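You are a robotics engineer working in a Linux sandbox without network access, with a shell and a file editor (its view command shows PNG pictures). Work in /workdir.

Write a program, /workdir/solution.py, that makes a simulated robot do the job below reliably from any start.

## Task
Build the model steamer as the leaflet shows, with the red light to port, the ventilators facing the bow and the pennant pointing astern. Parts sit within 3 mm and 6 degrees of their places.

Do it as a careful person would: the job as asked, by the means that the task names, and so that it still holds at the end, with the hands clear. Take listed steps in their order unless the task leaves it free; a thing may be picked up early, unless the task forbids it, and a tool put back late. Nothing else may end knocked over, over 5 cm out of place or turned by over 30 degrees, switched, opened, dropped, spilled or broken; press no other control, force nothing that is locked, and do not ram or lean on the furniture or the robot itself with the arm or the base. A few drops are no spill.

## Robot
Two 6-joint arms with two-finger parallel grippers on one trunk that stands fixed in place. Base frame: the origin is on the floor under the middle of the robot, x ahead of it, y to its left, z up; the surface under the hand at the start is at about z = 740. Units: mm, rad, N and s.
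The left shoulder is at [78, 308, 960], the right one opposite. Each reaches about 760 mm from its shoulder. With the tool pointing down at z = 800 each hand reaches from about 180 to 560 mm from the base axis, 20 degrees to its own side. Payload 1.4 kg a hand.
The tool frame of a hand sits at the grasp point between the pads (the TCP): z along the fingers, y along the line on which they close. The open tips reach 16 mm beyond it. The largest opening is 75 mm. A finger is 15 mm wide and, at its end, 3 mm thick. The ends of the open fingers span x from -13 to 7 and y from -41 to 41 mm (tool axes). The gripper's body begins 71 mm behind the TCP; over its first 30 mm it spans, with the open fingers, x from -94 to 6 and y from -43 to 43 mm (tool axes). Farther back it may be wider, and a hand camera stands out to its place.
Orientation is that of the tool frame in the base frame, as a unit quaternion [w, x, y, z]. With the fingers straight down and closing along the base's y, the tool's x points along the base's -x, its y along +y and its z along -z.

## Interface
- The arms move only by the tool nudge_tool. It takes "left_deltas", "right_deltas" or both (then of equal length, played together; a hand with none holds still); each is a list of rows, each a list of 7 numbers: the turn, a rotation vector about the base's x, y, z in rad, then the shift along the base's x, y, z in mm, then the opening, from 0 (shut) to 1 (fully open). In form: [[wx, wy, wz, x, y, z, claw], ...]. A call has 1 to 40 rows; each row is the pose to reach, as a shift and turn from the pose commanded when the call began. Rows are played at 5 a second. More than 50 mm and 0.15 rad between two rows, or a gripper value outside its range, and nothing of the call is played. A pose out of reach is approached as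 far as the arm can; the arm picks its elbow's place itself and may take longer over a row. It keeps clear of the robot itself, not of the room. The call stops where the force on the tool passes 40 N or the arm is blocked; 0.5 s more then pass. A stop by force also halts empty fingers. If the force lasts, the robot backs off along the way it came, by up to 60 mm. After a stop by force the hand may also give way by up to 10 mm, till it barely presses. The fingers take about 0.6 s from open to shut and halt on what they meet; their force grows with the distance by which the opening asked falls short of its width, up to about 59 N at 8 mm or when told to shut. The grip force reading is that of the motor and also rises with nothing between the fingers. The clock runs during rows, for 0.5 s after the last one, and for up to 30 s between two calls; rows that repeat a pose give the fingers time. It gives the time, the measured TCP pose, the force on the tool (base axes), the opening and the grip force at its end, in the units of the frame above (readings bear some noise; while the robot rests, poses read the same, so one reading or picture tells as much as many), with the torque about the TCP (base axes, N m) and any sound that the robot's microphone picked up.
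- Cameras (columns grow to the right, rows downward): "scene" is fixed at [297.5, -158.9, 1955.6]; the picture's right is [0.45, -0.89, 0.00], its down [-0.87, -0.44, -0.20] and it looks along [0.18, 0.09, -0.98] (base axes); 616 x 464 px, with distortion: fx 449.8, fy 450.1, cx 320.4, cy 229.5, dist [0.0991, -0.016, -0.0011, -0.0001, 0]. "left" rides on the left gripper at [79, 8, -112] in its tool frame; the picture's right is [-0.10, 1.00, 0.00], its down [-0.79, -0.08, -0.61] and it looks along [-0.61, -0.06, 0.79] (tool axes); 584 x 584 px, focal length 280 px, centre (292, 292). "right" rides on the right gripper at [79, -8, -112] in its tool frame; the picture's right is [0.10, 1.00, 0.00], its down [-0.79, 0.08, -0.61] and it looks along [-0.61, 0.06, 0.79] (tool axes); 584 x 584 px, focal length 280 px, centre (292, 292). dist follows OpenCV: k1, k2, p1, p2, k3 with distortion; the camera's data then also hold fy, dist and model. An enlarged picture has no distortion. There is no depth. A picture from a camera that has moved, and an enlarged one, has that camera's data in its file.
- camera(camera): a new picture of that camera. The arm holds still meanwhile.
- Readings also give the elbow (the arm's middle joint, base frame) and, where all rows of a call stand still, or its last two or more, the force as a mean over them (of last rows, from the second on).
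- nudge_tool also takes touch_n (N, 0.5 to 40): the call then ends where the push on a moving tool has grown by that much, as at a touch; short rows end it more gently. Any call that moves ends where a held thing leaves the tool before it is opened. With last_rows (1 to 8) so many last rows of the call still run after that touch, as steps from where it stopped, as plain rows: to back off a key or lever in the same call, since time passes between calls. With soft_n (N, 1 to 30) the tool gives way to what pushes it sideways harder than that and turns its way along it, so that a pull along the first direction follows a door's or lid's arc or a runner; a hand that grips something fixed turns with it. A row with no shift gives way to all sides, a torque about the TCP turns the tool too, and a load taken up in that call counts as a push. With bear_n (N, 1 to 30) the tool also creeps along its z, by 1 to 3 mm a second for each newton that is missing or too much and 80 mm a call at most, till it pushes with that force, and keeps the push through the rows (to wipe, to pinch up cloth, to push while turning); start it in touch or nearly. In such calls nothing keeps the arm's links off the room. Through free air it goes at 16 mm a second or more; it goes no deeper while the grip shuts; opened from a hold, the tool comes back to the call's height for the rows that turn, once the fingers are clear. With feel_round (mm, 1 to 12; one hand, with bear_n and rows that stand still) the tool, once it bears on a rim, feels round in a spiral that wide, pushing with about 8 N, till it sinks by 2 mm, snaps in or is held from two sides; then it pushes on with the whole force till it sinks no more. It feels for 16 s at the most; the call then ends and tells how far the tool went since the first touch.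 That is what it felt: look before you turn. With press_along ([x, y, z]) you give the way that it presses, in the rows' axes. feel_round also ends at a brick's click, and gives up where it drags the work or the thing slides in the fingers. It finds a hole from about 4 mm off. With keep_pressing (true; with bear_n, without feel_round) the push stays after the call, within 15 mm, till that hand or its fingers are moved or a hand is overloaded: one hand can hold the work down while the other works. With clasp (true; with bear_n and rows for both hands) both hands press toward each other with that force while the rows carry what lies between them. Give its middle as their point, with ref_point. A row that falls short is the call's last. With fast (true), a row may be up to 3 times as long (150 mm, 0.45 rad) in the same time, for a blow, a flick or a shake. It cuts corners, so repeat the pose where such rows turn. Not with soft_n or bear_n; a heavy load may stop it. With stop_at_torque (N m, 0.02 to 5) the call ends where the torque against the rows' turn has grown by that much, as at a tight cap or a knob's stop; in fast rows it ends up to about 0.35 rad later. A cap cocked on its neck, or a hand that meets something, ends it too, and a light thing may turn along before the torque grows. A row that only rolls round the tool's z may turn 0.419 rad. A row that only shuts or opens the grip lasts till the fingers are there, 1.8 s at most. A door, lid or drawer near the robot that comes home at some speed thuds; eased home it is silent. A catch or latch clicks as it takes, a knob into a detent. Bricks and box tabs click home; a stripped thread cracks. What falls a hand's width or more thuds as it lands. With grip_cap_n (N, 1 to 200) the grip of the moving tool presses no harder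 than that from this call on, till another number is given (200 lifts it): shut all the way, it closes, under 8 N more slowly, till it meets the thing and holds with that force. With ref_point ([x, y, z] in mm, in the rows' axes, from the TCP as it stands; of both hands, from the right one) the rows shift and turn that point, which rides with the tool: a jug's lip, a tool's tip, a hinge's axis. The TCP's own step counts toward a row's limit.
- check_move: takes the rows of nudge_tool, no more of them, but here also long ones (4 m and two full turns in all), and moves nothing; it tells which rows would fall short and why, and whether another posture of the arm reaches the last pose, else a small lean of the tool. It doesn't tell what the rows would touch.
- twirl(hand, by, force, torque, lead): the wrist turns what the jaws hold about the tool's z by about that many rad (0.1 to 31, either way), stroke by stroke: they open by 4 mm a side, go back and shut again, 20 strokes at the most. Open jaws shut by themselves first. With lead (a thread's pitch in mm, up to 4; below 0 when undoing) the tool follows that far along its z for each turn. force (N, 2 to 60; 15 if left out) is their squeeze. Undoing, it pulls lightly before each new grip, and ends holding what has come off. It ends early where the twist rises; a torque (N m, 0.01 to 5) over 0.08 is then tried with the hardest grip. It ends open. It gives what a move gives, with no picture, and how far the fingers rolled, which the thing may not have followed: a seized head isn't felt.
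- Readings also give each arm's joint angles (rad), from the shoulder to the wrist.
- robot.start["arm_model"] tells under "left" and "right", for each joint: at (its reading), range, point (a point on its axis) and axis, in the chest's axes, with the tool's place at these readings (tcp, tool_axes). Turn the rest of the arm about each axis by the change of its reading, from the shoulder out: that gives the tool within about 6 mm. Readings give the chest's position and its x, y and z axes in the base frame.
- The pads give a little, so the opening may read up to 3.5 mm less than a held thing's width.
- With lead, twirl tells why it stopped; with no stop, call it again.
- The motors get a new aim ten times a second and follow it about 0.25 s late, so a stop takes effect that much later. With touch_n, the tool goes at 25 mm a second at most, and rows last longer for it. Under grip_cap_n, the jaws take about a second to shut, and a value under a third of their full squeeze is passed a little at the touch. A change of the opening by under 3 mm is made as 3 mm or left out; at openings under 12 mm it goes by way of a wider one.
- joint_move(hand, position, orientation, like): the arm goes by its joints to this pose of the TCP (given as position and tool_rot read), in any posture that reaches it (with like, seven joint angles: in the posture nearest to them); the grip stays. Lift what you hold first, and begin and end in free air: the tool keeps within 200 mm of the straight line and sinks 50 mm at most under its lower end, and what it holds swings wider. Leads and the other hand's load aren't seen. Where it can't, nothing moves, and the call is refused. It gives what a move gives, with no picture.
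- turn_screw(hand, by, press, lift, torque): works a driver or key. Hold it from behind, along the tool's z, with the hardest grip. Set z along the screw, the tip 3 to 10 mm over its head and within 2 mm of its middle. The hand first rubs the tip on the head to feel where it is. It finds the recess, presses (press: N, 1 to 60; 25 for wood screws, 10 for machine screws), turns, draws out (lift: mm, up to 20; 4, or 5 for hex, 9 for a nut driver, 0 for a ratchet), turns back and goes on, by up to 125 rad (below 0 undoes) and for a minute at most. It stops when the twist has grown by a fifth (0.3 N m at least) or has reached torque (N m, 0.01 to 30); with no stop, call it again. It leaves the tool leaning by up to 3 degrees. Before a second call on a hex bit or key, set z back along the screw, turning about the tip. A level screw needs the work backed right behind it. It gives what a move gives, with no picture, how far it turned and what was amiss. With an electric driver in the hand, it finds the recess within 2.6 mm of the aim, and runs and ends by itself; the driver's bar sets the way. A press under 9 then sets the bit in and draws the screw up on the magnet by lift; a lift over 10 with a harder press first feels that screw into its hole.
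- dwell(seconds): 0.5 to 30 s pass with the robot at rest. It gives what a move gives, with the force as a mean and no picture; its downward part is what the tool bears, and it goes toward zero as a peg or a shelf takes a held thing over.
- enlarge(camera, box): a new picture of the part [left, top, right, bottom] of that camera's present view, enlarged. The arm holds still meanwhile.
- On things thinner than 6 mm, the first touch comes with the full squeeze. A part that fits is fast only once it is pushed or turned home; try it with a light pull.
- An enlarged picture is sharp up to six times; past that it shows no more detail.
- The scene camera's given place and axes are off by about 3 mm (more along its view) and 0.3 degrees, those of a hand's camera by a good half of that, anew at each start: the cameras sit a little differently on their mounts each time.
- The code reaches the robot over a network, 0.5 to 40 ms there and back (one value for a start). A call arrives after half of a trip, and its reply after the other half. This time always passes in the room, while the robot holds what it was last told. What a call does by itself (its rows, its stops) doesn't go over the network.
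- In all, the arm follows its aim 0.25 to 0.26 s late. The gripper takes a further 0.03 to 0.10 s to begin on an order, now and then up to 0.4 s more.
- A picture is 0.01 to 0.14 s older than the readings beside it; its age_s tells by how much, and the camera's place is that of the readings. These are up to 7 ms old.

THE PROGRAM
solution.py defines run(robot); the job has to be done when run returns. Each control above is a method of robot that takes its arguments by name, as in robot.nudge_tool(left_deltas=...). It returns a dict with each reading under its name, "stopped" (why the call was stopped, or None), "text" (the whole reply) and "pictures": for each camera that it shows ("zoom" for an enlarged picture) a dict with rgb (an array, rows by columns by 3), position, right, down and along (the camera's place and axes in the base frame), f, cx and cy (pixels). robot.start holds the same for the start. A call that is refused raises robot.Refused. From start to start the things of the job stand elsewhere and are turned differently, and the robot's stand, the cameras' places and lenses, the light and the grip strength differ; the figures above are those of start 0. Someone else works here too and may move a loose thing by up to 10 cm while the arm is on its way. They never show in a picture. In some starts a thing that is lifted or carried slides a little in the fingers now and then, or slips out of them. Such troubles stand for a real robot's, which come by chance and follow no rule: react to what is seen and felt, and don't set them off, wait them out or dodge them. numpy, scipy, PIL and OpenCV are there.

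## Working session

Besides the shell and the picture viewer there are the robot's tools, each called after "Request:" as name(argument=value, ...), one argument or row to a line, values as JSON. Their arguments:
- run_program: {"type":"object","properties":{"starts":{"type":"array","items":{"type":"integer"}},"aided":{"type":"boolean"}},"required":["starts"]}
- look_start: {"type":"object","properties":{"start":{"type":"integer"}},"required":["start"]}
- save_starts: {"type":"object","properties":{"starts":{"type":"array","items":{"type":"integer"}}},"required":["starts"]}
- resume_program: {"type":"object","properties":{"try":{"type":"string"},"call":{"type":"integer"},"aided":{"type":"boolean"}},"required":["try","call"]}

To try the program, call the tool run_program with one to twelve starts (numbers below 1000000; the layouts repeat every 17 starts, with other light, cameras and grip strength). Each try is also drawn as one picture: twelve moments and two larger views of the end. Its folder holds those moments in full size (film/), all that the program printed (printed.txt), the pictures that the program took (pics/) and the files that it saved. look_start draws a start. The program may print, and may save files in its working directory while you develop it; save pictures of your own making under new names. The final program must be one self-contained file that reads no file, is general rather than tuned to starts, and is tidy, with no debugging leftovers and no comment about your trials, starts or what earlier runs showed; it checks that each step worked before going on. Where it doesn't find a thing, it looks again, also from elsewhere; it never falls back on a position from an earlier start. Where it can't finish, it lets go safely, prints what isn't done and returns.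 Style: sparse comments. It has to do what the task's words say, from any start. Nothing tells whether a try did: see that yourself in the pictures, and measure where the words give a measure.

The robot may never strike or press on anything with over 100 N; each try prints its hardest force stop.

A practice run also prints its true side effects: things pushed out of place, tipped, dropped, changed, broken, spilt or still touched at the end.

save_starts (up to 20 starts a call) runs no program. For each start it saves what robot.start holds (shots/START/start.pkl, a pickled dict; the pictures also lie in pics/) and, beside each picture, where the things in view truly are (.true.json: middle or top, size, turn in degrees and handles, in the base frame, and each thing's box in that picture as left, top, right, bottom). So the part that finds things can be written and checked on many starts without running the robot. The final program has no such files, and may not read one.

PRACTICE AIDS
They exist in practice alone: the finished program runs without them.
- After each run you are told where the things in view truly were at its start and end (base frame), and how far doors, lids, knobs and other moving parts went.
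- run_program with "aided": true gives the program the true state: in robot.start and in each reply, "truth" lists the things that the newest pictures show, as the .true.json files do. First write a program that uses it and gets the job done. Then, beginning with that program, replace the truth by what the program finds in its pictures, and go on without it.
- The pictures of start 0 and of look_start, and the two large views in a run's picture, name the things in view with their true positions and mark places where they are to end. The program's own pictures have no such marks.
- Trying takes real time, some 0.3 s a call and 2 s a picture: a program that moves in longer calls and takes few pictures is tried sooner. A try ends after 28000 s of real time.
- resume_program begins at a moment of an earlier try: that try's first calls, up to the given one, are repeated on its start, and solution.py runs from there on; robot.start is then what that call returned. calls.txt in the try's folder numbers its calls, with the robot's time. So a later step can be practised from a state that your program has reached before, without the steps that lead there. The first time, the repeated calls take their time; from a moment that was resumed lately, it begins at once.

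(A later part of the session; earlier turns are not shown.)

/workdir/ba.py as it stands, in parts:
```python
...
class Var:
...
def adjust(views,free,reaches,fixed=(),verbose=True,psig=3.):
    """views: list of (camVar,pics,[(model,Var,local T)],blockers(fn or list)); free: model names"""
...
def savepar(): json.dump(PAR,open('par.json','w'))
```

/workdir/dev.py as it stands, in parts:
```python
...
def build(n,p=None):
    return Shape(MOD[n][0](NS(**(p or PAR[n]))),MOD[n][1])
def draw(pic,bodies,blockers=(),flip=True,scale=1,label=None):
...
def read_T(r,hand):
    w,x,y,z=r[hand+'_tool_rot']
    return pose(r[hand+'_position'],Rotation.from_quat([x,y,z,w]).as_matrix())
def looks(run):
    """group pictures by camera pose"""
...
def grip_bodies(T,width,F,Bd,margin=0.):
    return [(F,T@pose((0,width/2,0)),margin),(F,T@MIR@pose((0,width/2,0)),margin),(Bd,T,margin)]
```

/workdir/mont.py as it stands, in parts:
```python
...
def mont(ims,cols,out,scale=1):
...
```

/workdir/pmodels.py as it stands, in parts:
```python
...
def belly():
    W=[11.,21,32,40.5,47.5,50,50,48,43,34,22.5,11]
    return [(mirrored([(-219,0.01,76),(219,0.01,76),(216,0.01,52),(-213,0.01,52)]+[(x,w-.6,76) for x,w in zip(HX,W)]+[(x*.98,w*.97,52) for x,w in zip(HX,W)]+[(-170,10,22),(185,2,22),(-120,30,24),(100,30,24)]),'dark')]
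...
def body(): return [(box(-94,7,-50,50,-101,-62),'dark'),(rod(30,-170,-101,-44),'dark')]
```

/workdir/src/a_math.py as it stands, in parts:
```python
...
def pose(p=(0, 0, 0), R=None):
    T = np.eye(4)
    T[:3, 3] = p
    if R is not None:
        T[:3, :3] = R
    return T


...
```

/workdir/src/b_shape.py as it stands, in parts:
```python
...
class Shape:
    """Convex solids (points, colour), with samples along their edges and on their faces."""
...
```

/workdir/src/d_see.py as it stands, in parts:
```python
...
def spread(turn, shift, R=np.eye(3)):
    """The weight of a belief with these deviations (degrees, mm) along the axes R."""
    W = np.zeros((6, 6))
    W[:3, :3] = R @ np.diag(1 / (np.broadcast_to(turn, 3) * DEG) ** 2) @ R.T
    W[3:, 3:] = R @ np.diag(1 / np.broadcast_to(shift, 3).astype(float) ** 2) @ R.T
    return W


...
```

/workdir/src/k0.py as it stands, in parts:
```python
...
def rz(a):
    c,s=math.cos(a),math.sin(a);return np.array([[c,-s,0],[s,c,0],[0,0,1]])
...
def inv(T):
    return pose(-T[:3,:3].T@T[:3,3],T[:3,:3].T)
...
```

```bash
cd /workdir; cat lib0.py mont.py dry.py ba.py t9.py t10.py e3.py; ls runs runs/006_start0 | head -50; ls v | head -50
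```

```text
import json,cv2,numpy as np,pickle
from scipy.spatial.transform import Rotation as Rot
def loadcam(path):
    c=json.load(open(path.replace('.png','.json')))
    c={k:(np.array(v) if isinstance(v,list) else v) for k,v in c.items()}
    c['R']=np.array([c['right'],c['down'],c['along']]).T
    return c
def ray(c,u,v):
    K=np.array([[c['f'],0,c['cx']],[0,c.get('fy',c['f']),c['cy']],[0,0,1]])
    p=cv2.undistortPoints(np.array([[[u,v]]],float),K,np.array(c.get('dist',np.zeros(5)),float))[0,0]
    d=c['R']@np.array([p[0],p[1],1]);return d/np.linalg.norm(d)
def onz(c,u,v,z):
    d=ray(c,u,v);return c['position']+d*(z-c['position'][2])/d[2]
def tri(obs):
    A=np.zeros((3,3));b=np.zeros(3)
    for c,u,v in obs:
        d=ray(c,u,v);P=np.eye(3)-np.outer(d,d);A+=P;b+=P@c['position']
    return np.linalg.solve(A,b)
import glob,os
def loadrun(d):
    log=pickle.load(open(d+'/log.pkl','rb'))
    pics=sorted([p for p in glob.glob(d+'/pics/*.png') if not os.path.basename(p).startswith('000_')],key=lambda p:int(os.path.basename(p).split('_')[0]))
    k=0
    last={}
    for e in log:
        last={**last,**e['r']};e['r']=last
        if e['pics']: e['file']=pics[k];k+=1
    assert k==len(pics),(k,len(pics))
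    return log
import sys,cv2,numpy as np
def mont(ims,cols,out,scale=1):
    ims=[cv2.imread(i) if isinstance(i,str) else i for i in ims]
    if scale!=1: ims=[cv2.resize(i,None,fx=scale,fy=scale,interpolation=cv2.INTER_CUBIC if scale>1 else cv2.INTER_AREA) for i in ims]
    h=max(i.shape[0] for i in ims);w=max(i.shape[1] for i in ims)
    rows=(len(ims)+cols-1)//cols
    M=np.zeros((rows*h,cols*w,3),np.uint8)
    for k,i in enumerate(ims):
        r,c=divmod(k,cols);M[r*h:r*h+i.shape[0],c*w:c*w+i.shape[1]]=i
    cv2.imwrite(out,M)
if __name__=='__main__':
    mont(sys.argv[4:],int(sys.argv[2]),sys.argv[1],float(sys.argv[3]))
import pickle,json,sys,runpy,numpy as np,copy
from scipy.spatial.transform import Rotation as Rot
ns=runpy.run_path('solution.py')
class Fake:
    def __init__(s,st):
        s.start=pickle.load(open(f'shots/{st}/start.pkl','rb'))
        s.start['truth']=json.load(open(f'shots/{st}/pics/000_scene.true.json'))['things']
        s.T={h:ns['read_T'](s.start,h) for h in('left','right')}
        s.M={h:np.linalg.inv(s.T[h])@ns['camT'](s.start['pictures'][h]) for h in s.T}
    def rd(s):
        r=dict(s.start);r['pictures']={}
        for h,T in s.T.items():
            r[h+'_position']=list(T[:3,3]);q=Rot.from_matrix(T[:3,:3]).as_quat();r[h+'_tool_rot']=[q[3],*q[:3]]
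        return r
    def nudge_tool(s,**kw):
        for h in s.T:
            if h+'_deltas' in kw:
                a=np.array([[0]*7]+kw[h+'_deltas']);assert len(a)<=41
                assert np.linalg.norm(np.diff(a[:,3:6],axis=0),axis=1).max()<=50
                T=s.T[h];T[:3,3]+=a[-1,3:6];T[:3,:3]=Rot.from_rotvec(a[-1,:3]).as_matrix()@T[:3,:3]
        return s.rd()
    def camera(s,camera):
        r=s.rd();p=dict(s.start['pictures'][camera])
        if camera!='scene':
            C=s.T[camera]@s.M[camera];p.update(position=C[:3,3],right=C[:3,0],down=C[:3,1],along=C[:3,2])
        r['pictures']={camera:p};return r
    def enlarge(s,camera,box):
        r=s.camera(camera);r['pictures']={'zoom':r['pictures'][camera]};return r
    def __getattr__(s,n): return lambda **kw:s.rd()
ns['run'](Fake(int(sys.argv[1])))
print('dry ok')
from dev import *
class Var:
    def __init__(s,T,prior,pivot=None): s.T=T;s.T0=T.copy();s.prior=prior;s.x=np.zeros(6);s.pivot=T[:3,3].copy() if pivot is None else pivot
def adjust(views,free,reaches,fixed=(),verbose=True,psig=3.):
    """views: list of (camVar,pics,[(model,Var,local T)],blockers(fn or list)); free: model names"""
    for reach in reaches:
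        names={m for v in views for m,_,_ in v[2]}
        S={m:build(m) for m in names};dV={};off={};n=0
        for m in free:
            ks=[k for k in PAR[m] if (m,k) not in fixed]
            dV[m]=(ks,np.stack([(np.vstack([p for p,_ in MOD[m][0](NS(**{**PAR[m],k:PAR[m][k]+.01}))])-S[m].points)/.01 for k in ks],-1));off[m]=n;n+=len(ks)
        npar=n;vs={}
        for v in views:
            for x in [v[0]]+[b[1] for b in v[2]]:
                if id(x) not in vs: vs[id(x)]=(x,n);n+=6
        blocks=[]
        for cv,pics,bodies,blk in views:
            bs=[(S[m],x.T@l,0.) for m,x,l in bodies];bl=blk(cv) if callable(blk) else blk
            for pic in pics:
                pic.T=cv.T@inv(pics[0].read)@pic.read
                for k,(m,x,l) in enumerate(bodies):
                    s,T,_=bs[k];c,dep=pic.project(apply(T,s.centre))
                    if dep>s.radius and not pic.inside(c,-1.5*s.radius*pic.f/(dep-s.radius)): continue
                    i,P,uv,nm,d=outline(pic,s,T,[*bs[:k],*bs[k+1:],*bl],most=700)
                    if not len(i): continue
                    o,cl=find_edges(pic,uv,nm,reach);g=edge_gradient(pic,uv,nm,d)
                    J=[np.cross(P-x.pivot-x.x[3:],g),g,-np.cross(P-cv.pivot-cv.x[3:],g),-g];idx=[vs[id(x)][1]+np.arange(6),vs[id(cv)][1]+np.arange(6)]
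                    if m in dV:
                        D=dV[m][1];e=s.ends[i];t=s.share[i][:,:,None]
                        J.append(np.einsum('ni,nik->nk',g@T[:3,:3],D[e[:,0]]*(1-t)+D[e[:,1]]*t));idx.append(off[m]+np.arange(D.shape[2]))
                    blocks.append((np.hstack(J),np.concatenate(idx),o,cl,np.hypot(.15+.12*reach,.05*pic.f/d),m))
        st=np.zeros(n)
        for width in (4,3,2,1.5):
            H=np.zeros((n,n));b=np.zeros(n);sup={}
            for J,idx,o,cl,noise,m in blocks:
                r=(o-J@st[idx])/noise;w=.25*cl/noise**2/(1+(r/width)**2)**2
                H[np.ix_(idx,idx)]+=J.T@(J*w[:,None]);b[idx]+=J.T@(w*o);sup.setdefault(m,[]).append(cl*np.exp(-.5*(r/1.5)**2))
            H[np.arange(npar),np.arange(npar)]+=1/psig**2*5
            for x,k in vs.values(): H[k:k+6,k:k+6]+=x.prior;b[k:k+6]-=x.prior@x.x
            st=np.linalg.solve(H,b)
        for m in free:
            for j,k in enumerate(dV[m][0]): PAR[m][k]+=float(st[off[m]+j])
        for x,k in vs.values():
            x.x=np.r_[rotvec(rotmat(st[k:k+3])@rotmat(x.x[:3])),x.x[3:]+st[k+3:k+6]];x.T=twist(x.x,x.pivot)@x.T0
    for cv,pics,_,_ in views:
        for pic in pics: pic.T=cv.T@inv(pics[0].read)@pic.read
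    if verbose:
        for m in free: print(m,f'sup {np.concatenate(sup[m]).mean():.2f}',' '.join(f'{k}={v:.2f}' for k,v in PAR[m].items()))
def savepar(): json.dump(PAR,open('par.json','w'))
from ba import *
W=pose((580,-80,750),rz(-90*DEG))
F=build('finger');Bd=Shape(body(),5);B=Shape(belly(),5)
tr=json.load(open('shots/0/pics/000_scene.true.json'))['things']
nm={'long saloon':'saloon','boat deck':'deck','wheelhouse':'wheelhouse','stern cabin':'cabin','funnel':'funnel','brass binnacle':'binnacle','capstan':'capstan','red side light':'light','green side light':'light','cowl ventilator':'vent','lifeboat':'boat','hatch cover':'hatch','foremast':'foremast'}
parts=[(nm[t['name']],pose((*t['centre'][:2],t['foot_top_z'][0]),rz(t['yaw']*DEG))) for t in tr]
parts+=[('mainmast',pose((340,-360,750))),('flag',pose((340,-410,750),rz(-90*DEG))),('barrel',pose((664,309,740)))]
S={m:build(m) for m in PAR}
LL=looks('runs/004_start0')+looks('runs/006_start0')[9:]+looks('runs/003_start0') if os.path.exists('runs/003_start0/log.pkl') else looks('runs/004_start0')+looks('runs/006_start0')[9:]
big=[(S['room'],W)]+[(S[m],T) for m,T in parts if m in('saloon','deck','hatch','cabin','funnel','wheelhouse','boat')]
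out=[]
for l in LL:
    T=read_T(l.r,l.cam);p=l.pics[0];blk=grip_bodies(T,l.r[l.cam+'_grip_width'],F,Bd,2)+[(B,W,0)]
    piv=p.T[:3,3]
    best=None
    for w in best_turns(p,big,T[:3,3],blk,9):
        st=np.r_[w,0,0,0]
        f=align([p],big,T[:3,3],spread(4,5),blk,reaches=(10,7,5,3,2),start=st,most=300)
        if best is None or f.support>best.support: best=f
    l.C=inv(best.move)@p.read;g=gap(T,inv(best.move)@T)
    print(l.cam[0],p.file[-13:-9],f'{best.support:.2f}',best.count,np.round(g[:3]@T[:3,:3]/DEG,1),np.round(g[3:],1),end=' || ' if len(out)%3<2 else '\n')
    p.maps={};out.append(l)
pickle.dump((parts,[l.C for l in out]),open('cal0.pkl','wb'))
from ba import *
W=pose((580,-80,750),rz(-90*DEG))
F=build('finger');Bd=Shape(body(),5);B=Shape(belly(),5)
parts,Cs=pickle.load(open('cal0.pkl','rb'))
LL=looks('runs/004_start0')+looks('runs/006_start0')[9:]
room=Var(W,spread(.001,.001))
pv=[(m,Var(T,spread((.02,.02,2) if 'mast' not in m and m!='flag' else (1,1,2),(.3,.3,.01) if m!='barrel' else (5,5,.01)))) for m,T in parts]
I=np.eye(4);views=[];keep=[]
for l,C in zip(LL,Cs):
    if l.pics[0].file[-13:-9] in('/075','089_','240_','/241','/032'): continue
    M=inv(l.pics[0].read)@read_T(l.r,l.cam);w=l.r[l.cam+'_grip_width']
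    cv=Var(C,spread(3,10),(C@M)[:3,3])
    views.append((cv,l.pics,[('room',room,I)]+[(m,v,I) for m,v in pv],lambda cv,M=M,w=w:grip_bodies(cv.T@M,w,F,Bd,2.5)+[(B,W,0)]));keep.append(l)
sv=[]
for s,o in ((0,(0,0,0)),(3,(0,0,0)),(8,(50,100,0))):
    l=looks(f'runs/006_start{s}')[0];C=shifted(l.pics[0].read,-np.array(o))
    for p in l.pics:p.T=C
    f=align(l.pics[1:7],[(build('room'),W)],C[:3,3],spread(.3,4),[(B,W,0)],reaches=(14,10,7,5,3))
    cv=Var(C,spread(.3,4));cv.T=inv(f.move)@C;cv.x=gap(C,cv.T)
    sv.append((cv,l.pics[1:7],[('room',room,I)]+([(m,v,I) for m,v in pv] if s==0 else []),[(B,W,0)]))
free=[m for m in PAR if m!='finger']
fixed=[('saloon','l'),('saloon','w'),('saloon','h'),('deck','l'),('deck','w'),('room','inset')]
t=time.time()
adjust(views+sv,free,(12,9,7,5,4,3,2),fixed)
print(time.time()-t)
savepar()
pickle.dump(([(m,v.T) for m,v in pv],{l.pics[0].file:v[0].T for l,v in zip(keep,views)}),open('cal1.pkl','wb'))
print([(m,v.x[3:5].round(1).tolist()) for m,v in pv]);print([v[0].x for v in sv])
def run(robot):
    g=Rig(robot);d=math.radians
    g.move('left',tool([180,560,1030],d(60),d(15)));g.move('right',tool([180,-560,1030],d(-60),d(15)))
    p=g.cam('scene')
    fm=[t for t in robot.start['truth'] if t['name']=='foremast'][0]['centre']
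    o=np.array([fm[0]-340,fm[1]+310,0]);print(o)
    for P,hw in (([580,60,830],110),([580,-80,830],110),([580,-220,830],110),([580,-80,800],260),([480,150,750],260),([480,-300,750],260),([340,-360,800],110),([850,-300,850],300)):
        P=np.array(P)+o;u=proj(p,P);w=p['f']*hw/np.linalg.norm(P-p['position'])
        g.zoom('scene',[max(0,u[0]-w),max(0,u[1]-w*.75),min(616,u[0]+w),min(464,u[1]+w*.75)])
    if abs(robot.start['pictures']['scene']['position'][0]-297.5)<1:
        def shot(hand,P,hw):
            p=g.cam(hand);u=proj(p,P);w=max(49,p['f']*hw/np.linalg.norm(np.array(P)-p['position']));u=np.clip(u,w,584-w)
            g.zoom(hand,[u[0]-w,u[1]-w,u[0]+w,u[1]+w])
        for yl,tl,claw in ((0,0,1),(0,0,0.3),(-60,0,0.3),(-60,0,0),(30,0,1)):
            g.move('left',tool([340,80,960],d(yl),d(tl)),claw=claw,hold=5)
            g.move('right',lookpose(g,'right',[340,80,980],d(90),d(40),300,0.0))
            shot('right',[340,80,1020],130);shot('right',[340,80,970],40);shot('left',[340,80,960],45)
        g.move('left',tool([300,400,1000]),claw=1)
        for P,yaw,tilt,D,up,hand in (([396,19,761],45,35,230,0.15,'right'),([396,19,761],75,35,230,0.15,'right'),([408,-158,761],75,30,230,0.2,'right')):
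            T=lookpose(g,hand,P,d(yaw),d(tilt),D,up);print(T[:3,3],ik(hand,T))
        g.move('right',tool([400,-150,960],0,d(20)))
        for T,Ps in ((tool([450,-130,830],d(10),d(30)),([[580,-80,800],150],[[580,-250,800],70])),(tool([450,-130,830],d(-30),d(30)),([[534,-374,772],30],[[531,-442,772],30],[[640,-380,760],20],[[440,-360,765],100])),(tool([450,-130,830],d(-55),d(30)),([[534,-374,772],30],[[531,-442,772],30],[[440,-360,765],100]))):
            g.move('right',T)
            for P,hw in Ps: shot('right',P,hw)
        g.move('right',tool([400,-150,960],0,d(20)));g.move('right',tool([300,-200,1000]))
        g.move('left',tool([400,130,930],d(-45),d(20)))
        for T,Ps in ((tool([400,100,815],d(-70),d(30)),([[396,19,761],45],[[408,-158,761],45])),(tool([440,30,815],d(-110),d(25)),([[408,-158,761],45],)),(tool([400,30,815],d(-20),d(30)),([[396,19,761],45],[[580,0,800],150])),(tool([500,200,815],d(0),d(35)),([[641,214,760],20],[[561,220,760],20],[[580,100,800],70]))):
            if ik('left',T) is None: print('no',T[:3,3]);continue
            g.move('left',T)
            for P,hw in Ps: shot('left',P,hw)
    g.save()
runs:
002_start0
003_start0
004_start0
005_start0
005_start3
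005_start8
006_start0
006_start3
006_start8

runs/006_start0:
calls.txt
film
film.png
log.pkl
pics
printed.txt
solution.py
a.png
b.png
s0.png
s1.png
s2.png
s3.png
```

View /workdir/start0/pics/000_scene.png

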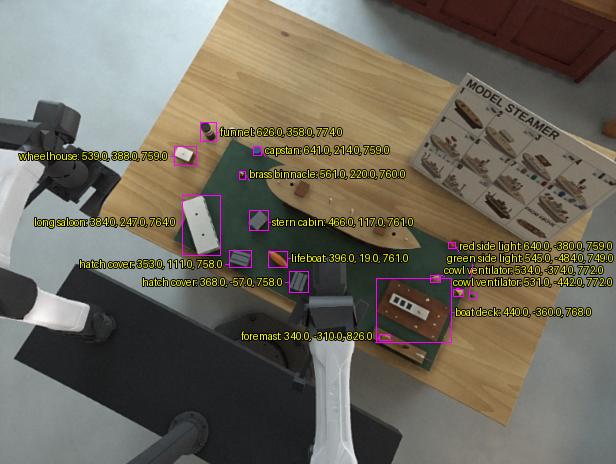

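```bash
cd /workdir; ls runs/002_start0/pics runs/003_start0/pics | grep png | tr '\n' ' '; cat > t11.py <<'E'
from ba import *
W=pose((580,-80,750),rz(-90*DEG))
F=build('finger');Bd=Shape(body(),5);B=Shape(belly(),5)
parts,C=pickle.load(open('cal1.pkl','rb'))
LL=looks('runs/004_start0')+looks('runs/006_start0')[9:]
S={m:build(m) for m in PAR}
ims=[]
for i,l in enumerate(LL):
    f=l.pics[0].file
    print(i,l.cam,l.name,[p.file[-13:-9] for p in l.pics],f in C)
E
python3 t11.py
```

```text
000_left.png 000_right.png 000_scene.png 001_zoom.png 002_zoom.png 003_zoom.png 004_zoom.png 005_zoom.png 006_zoom.png 007_zoom.png 008_zoom.png 000_left.png 000_right.png 000_scene.png 002_right.png 004_right.png 007_right.png 0 left long saloon ['/002', '/003'] True
1 left long saloon ['/006', '/007'] True
2 left long saloon ['/009', '/010'] True
3 right boat deck ['013_', '/014'] True
4 right boat deck ['017_', '/018'] True
5 right boat deck ['020_', '/021'] True
6 left wheelhouse ['/024', '/025'] True
7 left wheelhouse ['/028', '/029'] True
8 left None ['/031'] True
9 left wheelhouse ['/032'] False
10 left stern cabin ['/035', '/036'] True
11 left stern cabin ['/039', '/040'] True
12 left stern cabin ['/042', '/043'] True
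13 left funnel ['/046', '/047'] True
14 left funnel ['/050', '/051'] True
15 left funnel ['/053', '/054'] True
16 left brass binnacle ['/057', '/058'] True
17 left brass binnacle ['/061', '/062'] True
18 left brass binnacle ['/064', '/065'] True
19 left capstan ['/068', '/069'] True
20 left capstan ['/071', '/072'] True
21 left capstan ['/075', '/076'] False
22 right red side light ['078_', '/079'] True
23 right red side light ['082_', '/083'] True
24 right red side light ['085_', '/086'] True
25 right cowl ventilator ['089_', '/090'] False
26 left lifeboat ['/092', '/094'] True
27 left lifeboat ['/097', '/098'] True
28 left lifeboat ['/100', '/101'] True
29 left hatch cover ['/104', '/105'] True
30 left None ['/107'] True
31 left hatch cover ['/108'] True
32 left hatch cover ['/111', '/112'] True
33 right green side light ['114_', '/115', '117_', '/118'] True
34 right green side light ['121_', '/122'] True
35 right cowl ventilator ['124_', '/125', '127_', '/128'] True
36 right cowl ventilator ['131_', '/132'] True
37 right lifeboat ['134_', '/135'] True
38 right lifeboat ['138_', '/139'] True
39 right lifeboat ['141_', '/142'] True
40 right hatch cover ['144_', '/145'] True
41 right hatch cover ['148_', '/149'] True
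42 right hatch cover ['151_', '/152'] True
43 right foremast ['154_', '/155'] True
44 right foremast ['158_', '/159'] True
45 right foremast ['161_', '/162'] True
46 left lamp ['/164', '/165'] True
47 left lamp ['/168', '/169'] True
48 left lamp ['/171', '/172'] True
49 right main ['174_', '/175'] True
50 right main ['178_', '/179'] True
51 right main ['181_', '/182'] True
52 right flag ['184_', '/185'] True
53 right flag ['188_', '/189'] True
54 right flag ['191_', '/192'] True
55 right foretop ['194_', '/195'] True
56 right foretop ['198_', '/199'] True
57 right foretop ['201_', '/202'] True
58 right maintop ['204_', '/205'] True
59 right maintop ['207_', '/208'] True
60 right maintop ['211_', '/212'] True
61 right flagtop ['214_', '/215'] True
62 right flagtop ['217_', '/218'] True
63 right flagtop ['220_', '/221'] True
64 right rack ['224_', '/225'] True
65 right rack ['227_', '/228'] True
66 right rack ['230_', '/231'] True
67 right bow ['233_', '/234'] True
68 right bow ['237_', '/238'] True
69 right None ['240_'] False
70 right bow ['/241'] False
71 right mid ['243_', '/244'] True
72 right mid ['246_', '/247'] True
73 right mid ['249_', '/250'] True
74 left stern ['/252', '/253'] True
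75 left stern ['/256', '/257'] True
76 left stern ['/259', '/260'] True
77 right None ['062_', '/063', '064_', '/065'] True
78 right None ['067_', '/068', '069_', '/070', '071_', '/072', '073_', '/074'] True
79 right None ['077_', '/078', '079_', '/080', '081_', '/082'] True
80 left None ['/088', '/089', '/090', '/092'] True
81 left None ['/094', '/095'] True
82 left None ['/098', '/099', '/100', '/101'] True
83 left None ['/103', '/104', '/105', '/106', '/107', '/108'] True
```

```bash
cd /workdir; cat > t11.py <<'E'
from ba import *
W=pose((580,-80,750),rz(-90*DEG))
F=build('finger');Bd=Shape(body(),5);B=Shape(belly(),5)
parts,C=pickle.load(open('cal1.pkl','rb'))
LL=looks('runs/004_start0')+looks('runs/006_start0')[9:]
S={m:build(m) for m in PAR}
ims=[]
bodies=[(S['room'],W)]+[(S[m],T) for m,T in parts]
for a in sys.argv[2:]:
    i,k=map(int,a.split('.'));l=LL[i];p=l.pics[k];p.T=C[l.pics[0].file]@inv(l.pics[0].read)@p.read
    im=draw(p,bodies,[(B,W,0)],label=a);ims.append(cv2.resize(im,(500,500),interpolation=cv2.INTER_AREA))
mont(ims,4,sys.argv[1])
E
python3 t11.py v/a.png 57.1 56.1 63.1 62.1 60.1 68.1 36.1 18.1 39.1 82.1 20.1 48.1; python3 mont.py v/b.png 2 1.3 runs/002_start0/pics/00[1-4]_zoom.png
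```

```text
(no output)
```

View /workdir/v/a.png

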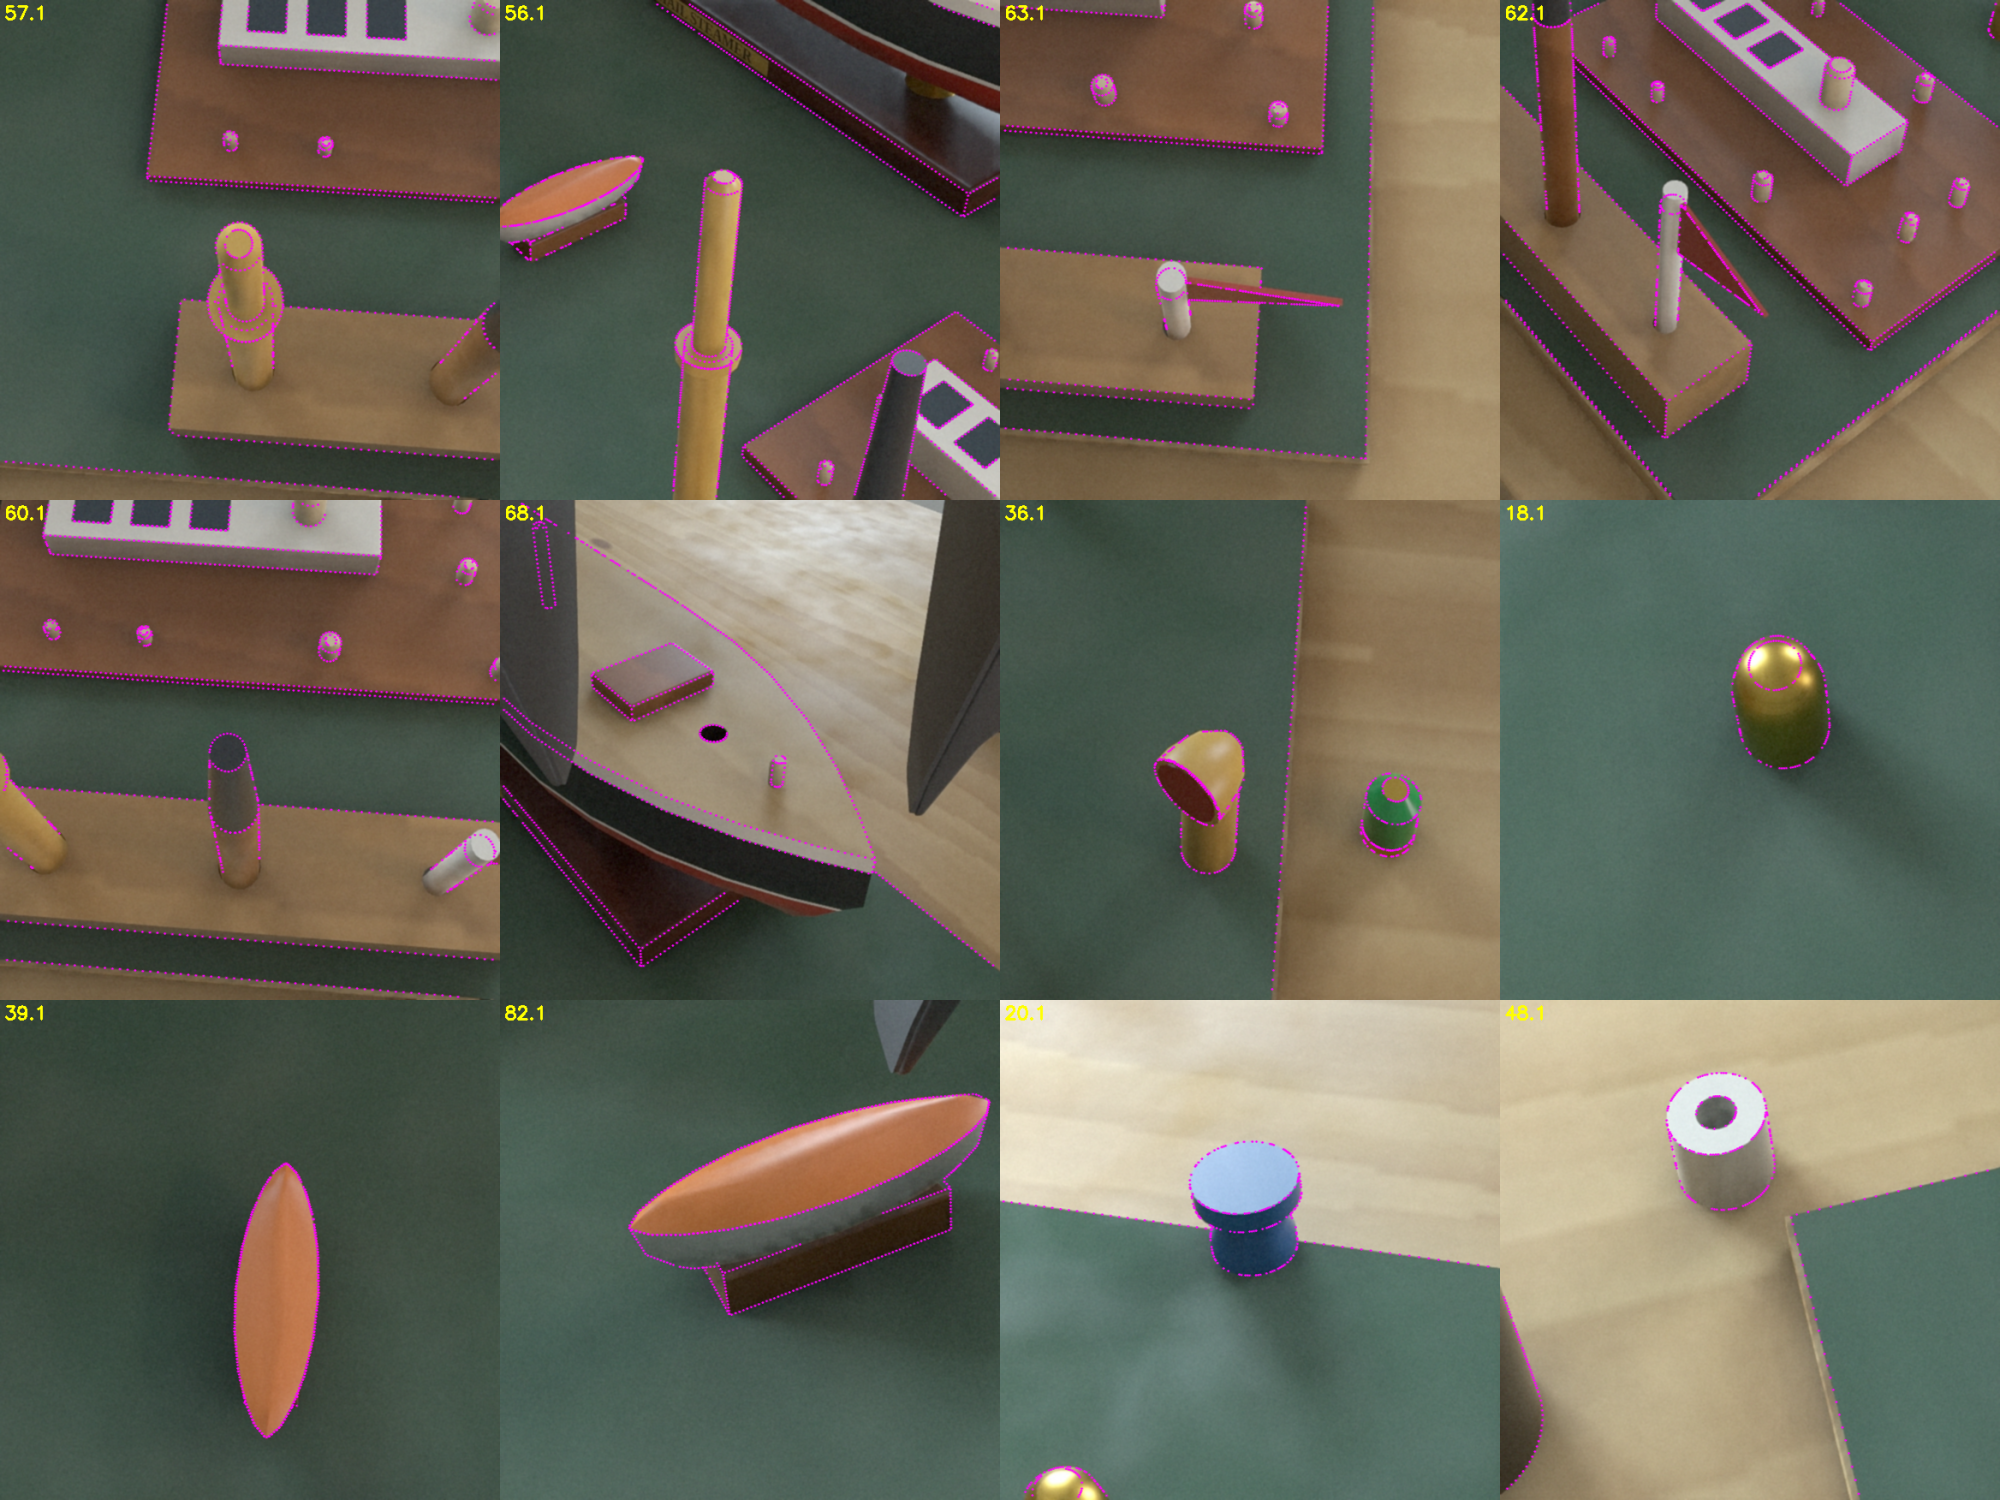

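```bash
cd /workdir; cat > t12.py <<'E'
from ba import *
W=pose((580,-80,750),rz(-90*DEG))
F=build('finger');Bd=Shape(body(),5);B=Shape(belly(),5)
parts,C=pickle.load(open('cal1.pkl','rb'))
LL=looks('runs/004_start0')+looks('runs/006_start0')[9:]
PAR['foremast'].update(z0=105,z1=108,r=4.8);PAR['flag'].update(h=80,r=3,t=.8,z0=58,z1=78,zt=68);PAR['room'].update(br=3.1,bh=11,r1=3,r2=5)
PAR['boat'].update(top=22.5);PAR['mainmast'].update(z0=100)
room=Var(W,spread(.001,.001))
pv=[(m,Var(T,spread((.02,.02,2) if 'mast' not in m and m!='flag' else (1,1,2),(.3,.3,.01) if m!='barrel' else (5,5,.01)))) for m,T in parts]
I=np.eye(4);views=[];keep=[]
for l in LL:
    if l.pics[0].file not in C: continue
    M=inv(l.pics[0].read)@read_T(l.r,l.cam);w=l.r[l.cam+'_grip_width'];c=C[l.pics[0].file]
    cv=Var(c,spread(3,10),(c@M)[:3,3])
    views.append((cv,l.pics,[('room',room,I)]+[(m,v,I) for m,v in pv],lambda cv,M=M,w=w:grip_bodies(cv.T@M,w,F,Bd,2.5)+[(B,W,0)]));keep.append(l)
free=[m for m in PAR if m!='finger']
fixed=[('saloon','l'),('saloon','w'),('saloon','h'),('deck','l'),('deck','w'),('room','inset')]
adjust(views,free,(6,5,4,3,2),fixed)
savepar()
pickle.dump(([(m,v.T) for m,v in pv],{l.pics[0].file:v[0].T for l,v in zip(keep,views)}),open('cal1.pkl','wb'))
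for m,v in pv: print(m,(inv(W)@v.T)[:3,3],v.T[:3,2]*57)
E
time python3 t12.py; python3 t11.py v/a.png 56.1 62.1 68.1 67.1 74.1 75.1 72.1 73.1
```

```text
room sup 0.69 dz=84.59 xs=-220.03 xb=220.16 w0=10.66 w1=20.72 w2=31.50 w3=39.64 w4=47.16 w5=50.07 w6=50.17 w7=48.04 w8=42.60 w9=33.09 w10=21.76 w11=10.22 band=6.38 h1=-208.05 h2=-148.15 h3=145.09 r1=2.94 r2=4.86 ca=-118.19 cf=108.09 cl=26.98 cw=37.93 chh=6.59 pa=-35.09 pf=24.57 pr=2.64 ph=38.86 pc=0.90 sx=-178.28 sy=12.11 sr=2.14 sh=8.01 bx=177.84 br=2.76 bh=10.31 stl=317.10 stw=87.10 sth=11.02 stx=0.29 mx0=-378.76 mx1=379.06 my0=-264.05 my1=63.55 rx0=209.93 rx1=350.21 ry0=-255.09 ry1=-224.88 rh=19.99 inset=1.00
saloon sup 0.82 l=150.00 w=56.00 h=28.00 hx=29.99 hr=3.04 wp=19.99 ww=9.68 w0=12.26 w1=20.81
deck sup 0.75 l=170.00 w=98.00 t=4.72 c0=-66.09 c1=36.04 cw=26.00 ch=19.71 fx=14.00 fr=4.98 fh=16.07 s0=-52.09 sp=18.02 sl=11.69 sw=15.76 b0=-61.02 b1=-32.99 by=38.03 br=2.09 bh=7.09 vx=22.01 vy=38.08 vr=3.10 vh=10.02 lx=72.04 ly=41.06 lr=2.59 lh=8.04 wx=63.03 wy=12.03 wr=2.60 wh=9.98
wheelhouse sup 0.62 l=29.72 w=43.70 h=27.97 t=29.97 pr=2.89 ph=7.90 w0=14.65 w1=24.02 wp=13.03 ww=10.06 wl=18.22
cabin sup 0.72 l=27.88 w=43.78 h=20.10 t=21.93 pr=2.82 pz=11.61
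hatch sup 0.78 l=33.94 w=45.86 h=15.70 bx=8.02 bw=2.08 bl=44.97
funnel sup 0.75 r=12.88 h=67.84 z0=35.68 z1=41.01 z2=50.69 z3=56.01
binnacle sup 0.56 r=7.41 z0=12.84 r1=6.05 z1=17.89 r2=4.10 z2=19.87 r3=2.69 z3=19.59 h=20.00
capstan sup 0.61 r0=8.95 z0=3.31 r1=6.03 z1=9.00 r2=8.00 z2=14.06 r=11.01 h=18.89
light sup 0.67 r=6.45 z0=2.95 z1=14.90 r1=3.04 h=18.97
barrel sup 0.68 r=9.03 h=15.95 hr=3.60
vent sup 0.69 r=6.31 h=31.24 cz=34.99 x0=-6.94 r0=2.71 x1=-7.15 r1=2.98 x2=-2.17 r2=7.40 x3=8.01 r3=8.93 mr=8.89 pitch=-0.16
boat sup 0.73 bl=41.72 bw=12.80 bh=9.91 l=32.95 g=18.83 top=22.91 tip=21.00 w0=10.10 w1=9.45 w2=7.79 w3=5.37 w4=2.99 mid=0.92 mz=12.67 ml=31.28 low=0.57 lz=7.82 ll=26.48
foremast sup 0.71 r=5.11 z0=104.87 z1=107.98 cr=7.05 tr=3.58 h=152.92
mainmast sup 0.61 r=4.80 z0=99.67 tr=2.92 h=144.93
flag sup 0.80 r=3.13 h=80.09 z0=58.37 z1=77.94 zt=68.02 l=35.92 t=0.69
saloon [-326.77 -195.85    0.01] [ 0.03  0.02 57.  ]
deck [ 280.11 -139.9     0.04] [ 0.08  0.09 57.  ]
wheelhouse [-467.87  -40.61   -9.99] [-0.   -0.02 57.  ]
cabin [-197.03 -113.97    0.  ] [ 0.02 -0.03 57.  ]
funnel [-437.8    45.44   -9.99] [-0.03  0.05 57.  ]
binnacle [-300.09  -19.18   -0.  ] [ 0.    0.01 57.  ]
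capstan [-293.96   60.64   -0.  ] [-0.02 -0.   57.  ]
light [300.15  59.58  -0.  ] [-0.  0. 57.]
vent [294.08 -45.89  -0.01] [-0.    0.01 57.  ]
boat [ -99.12 -183.89   -0.01] [-0.03  0.01 57.  ]
hatch [-190.93 -226.86    0.02] [ 0.04 -0.   57.  ]
light [404.27 -35.28  -9.99] [-0.01  0.01 57.  ]
vent [362.07 -48.94   0.  ] [-0.01  0.   57.  ]
boat [  77.88 -172.02    0.  ] [ 0.    0.03 57.  ]
hatch [ -23.1  -211.96    0.  ] [ 0.02 -0.01 57.  ]
foremast [ 230.03 -239.99   -0.  ] [ 0.09  0.06 57.  ]
mainmast [ 280.28 -239.76   -0.  ] [-0.01  0.13 57.  ]
flag [ 330.15 -240.     -0.  ] [-0.13 -1.36 56.98]
barrel [-387.77   83.66  -10.  ] [-0.    0.01 57.  ]
real	0m35.903s
user	0m38.625s
sys	0m0.767s
```

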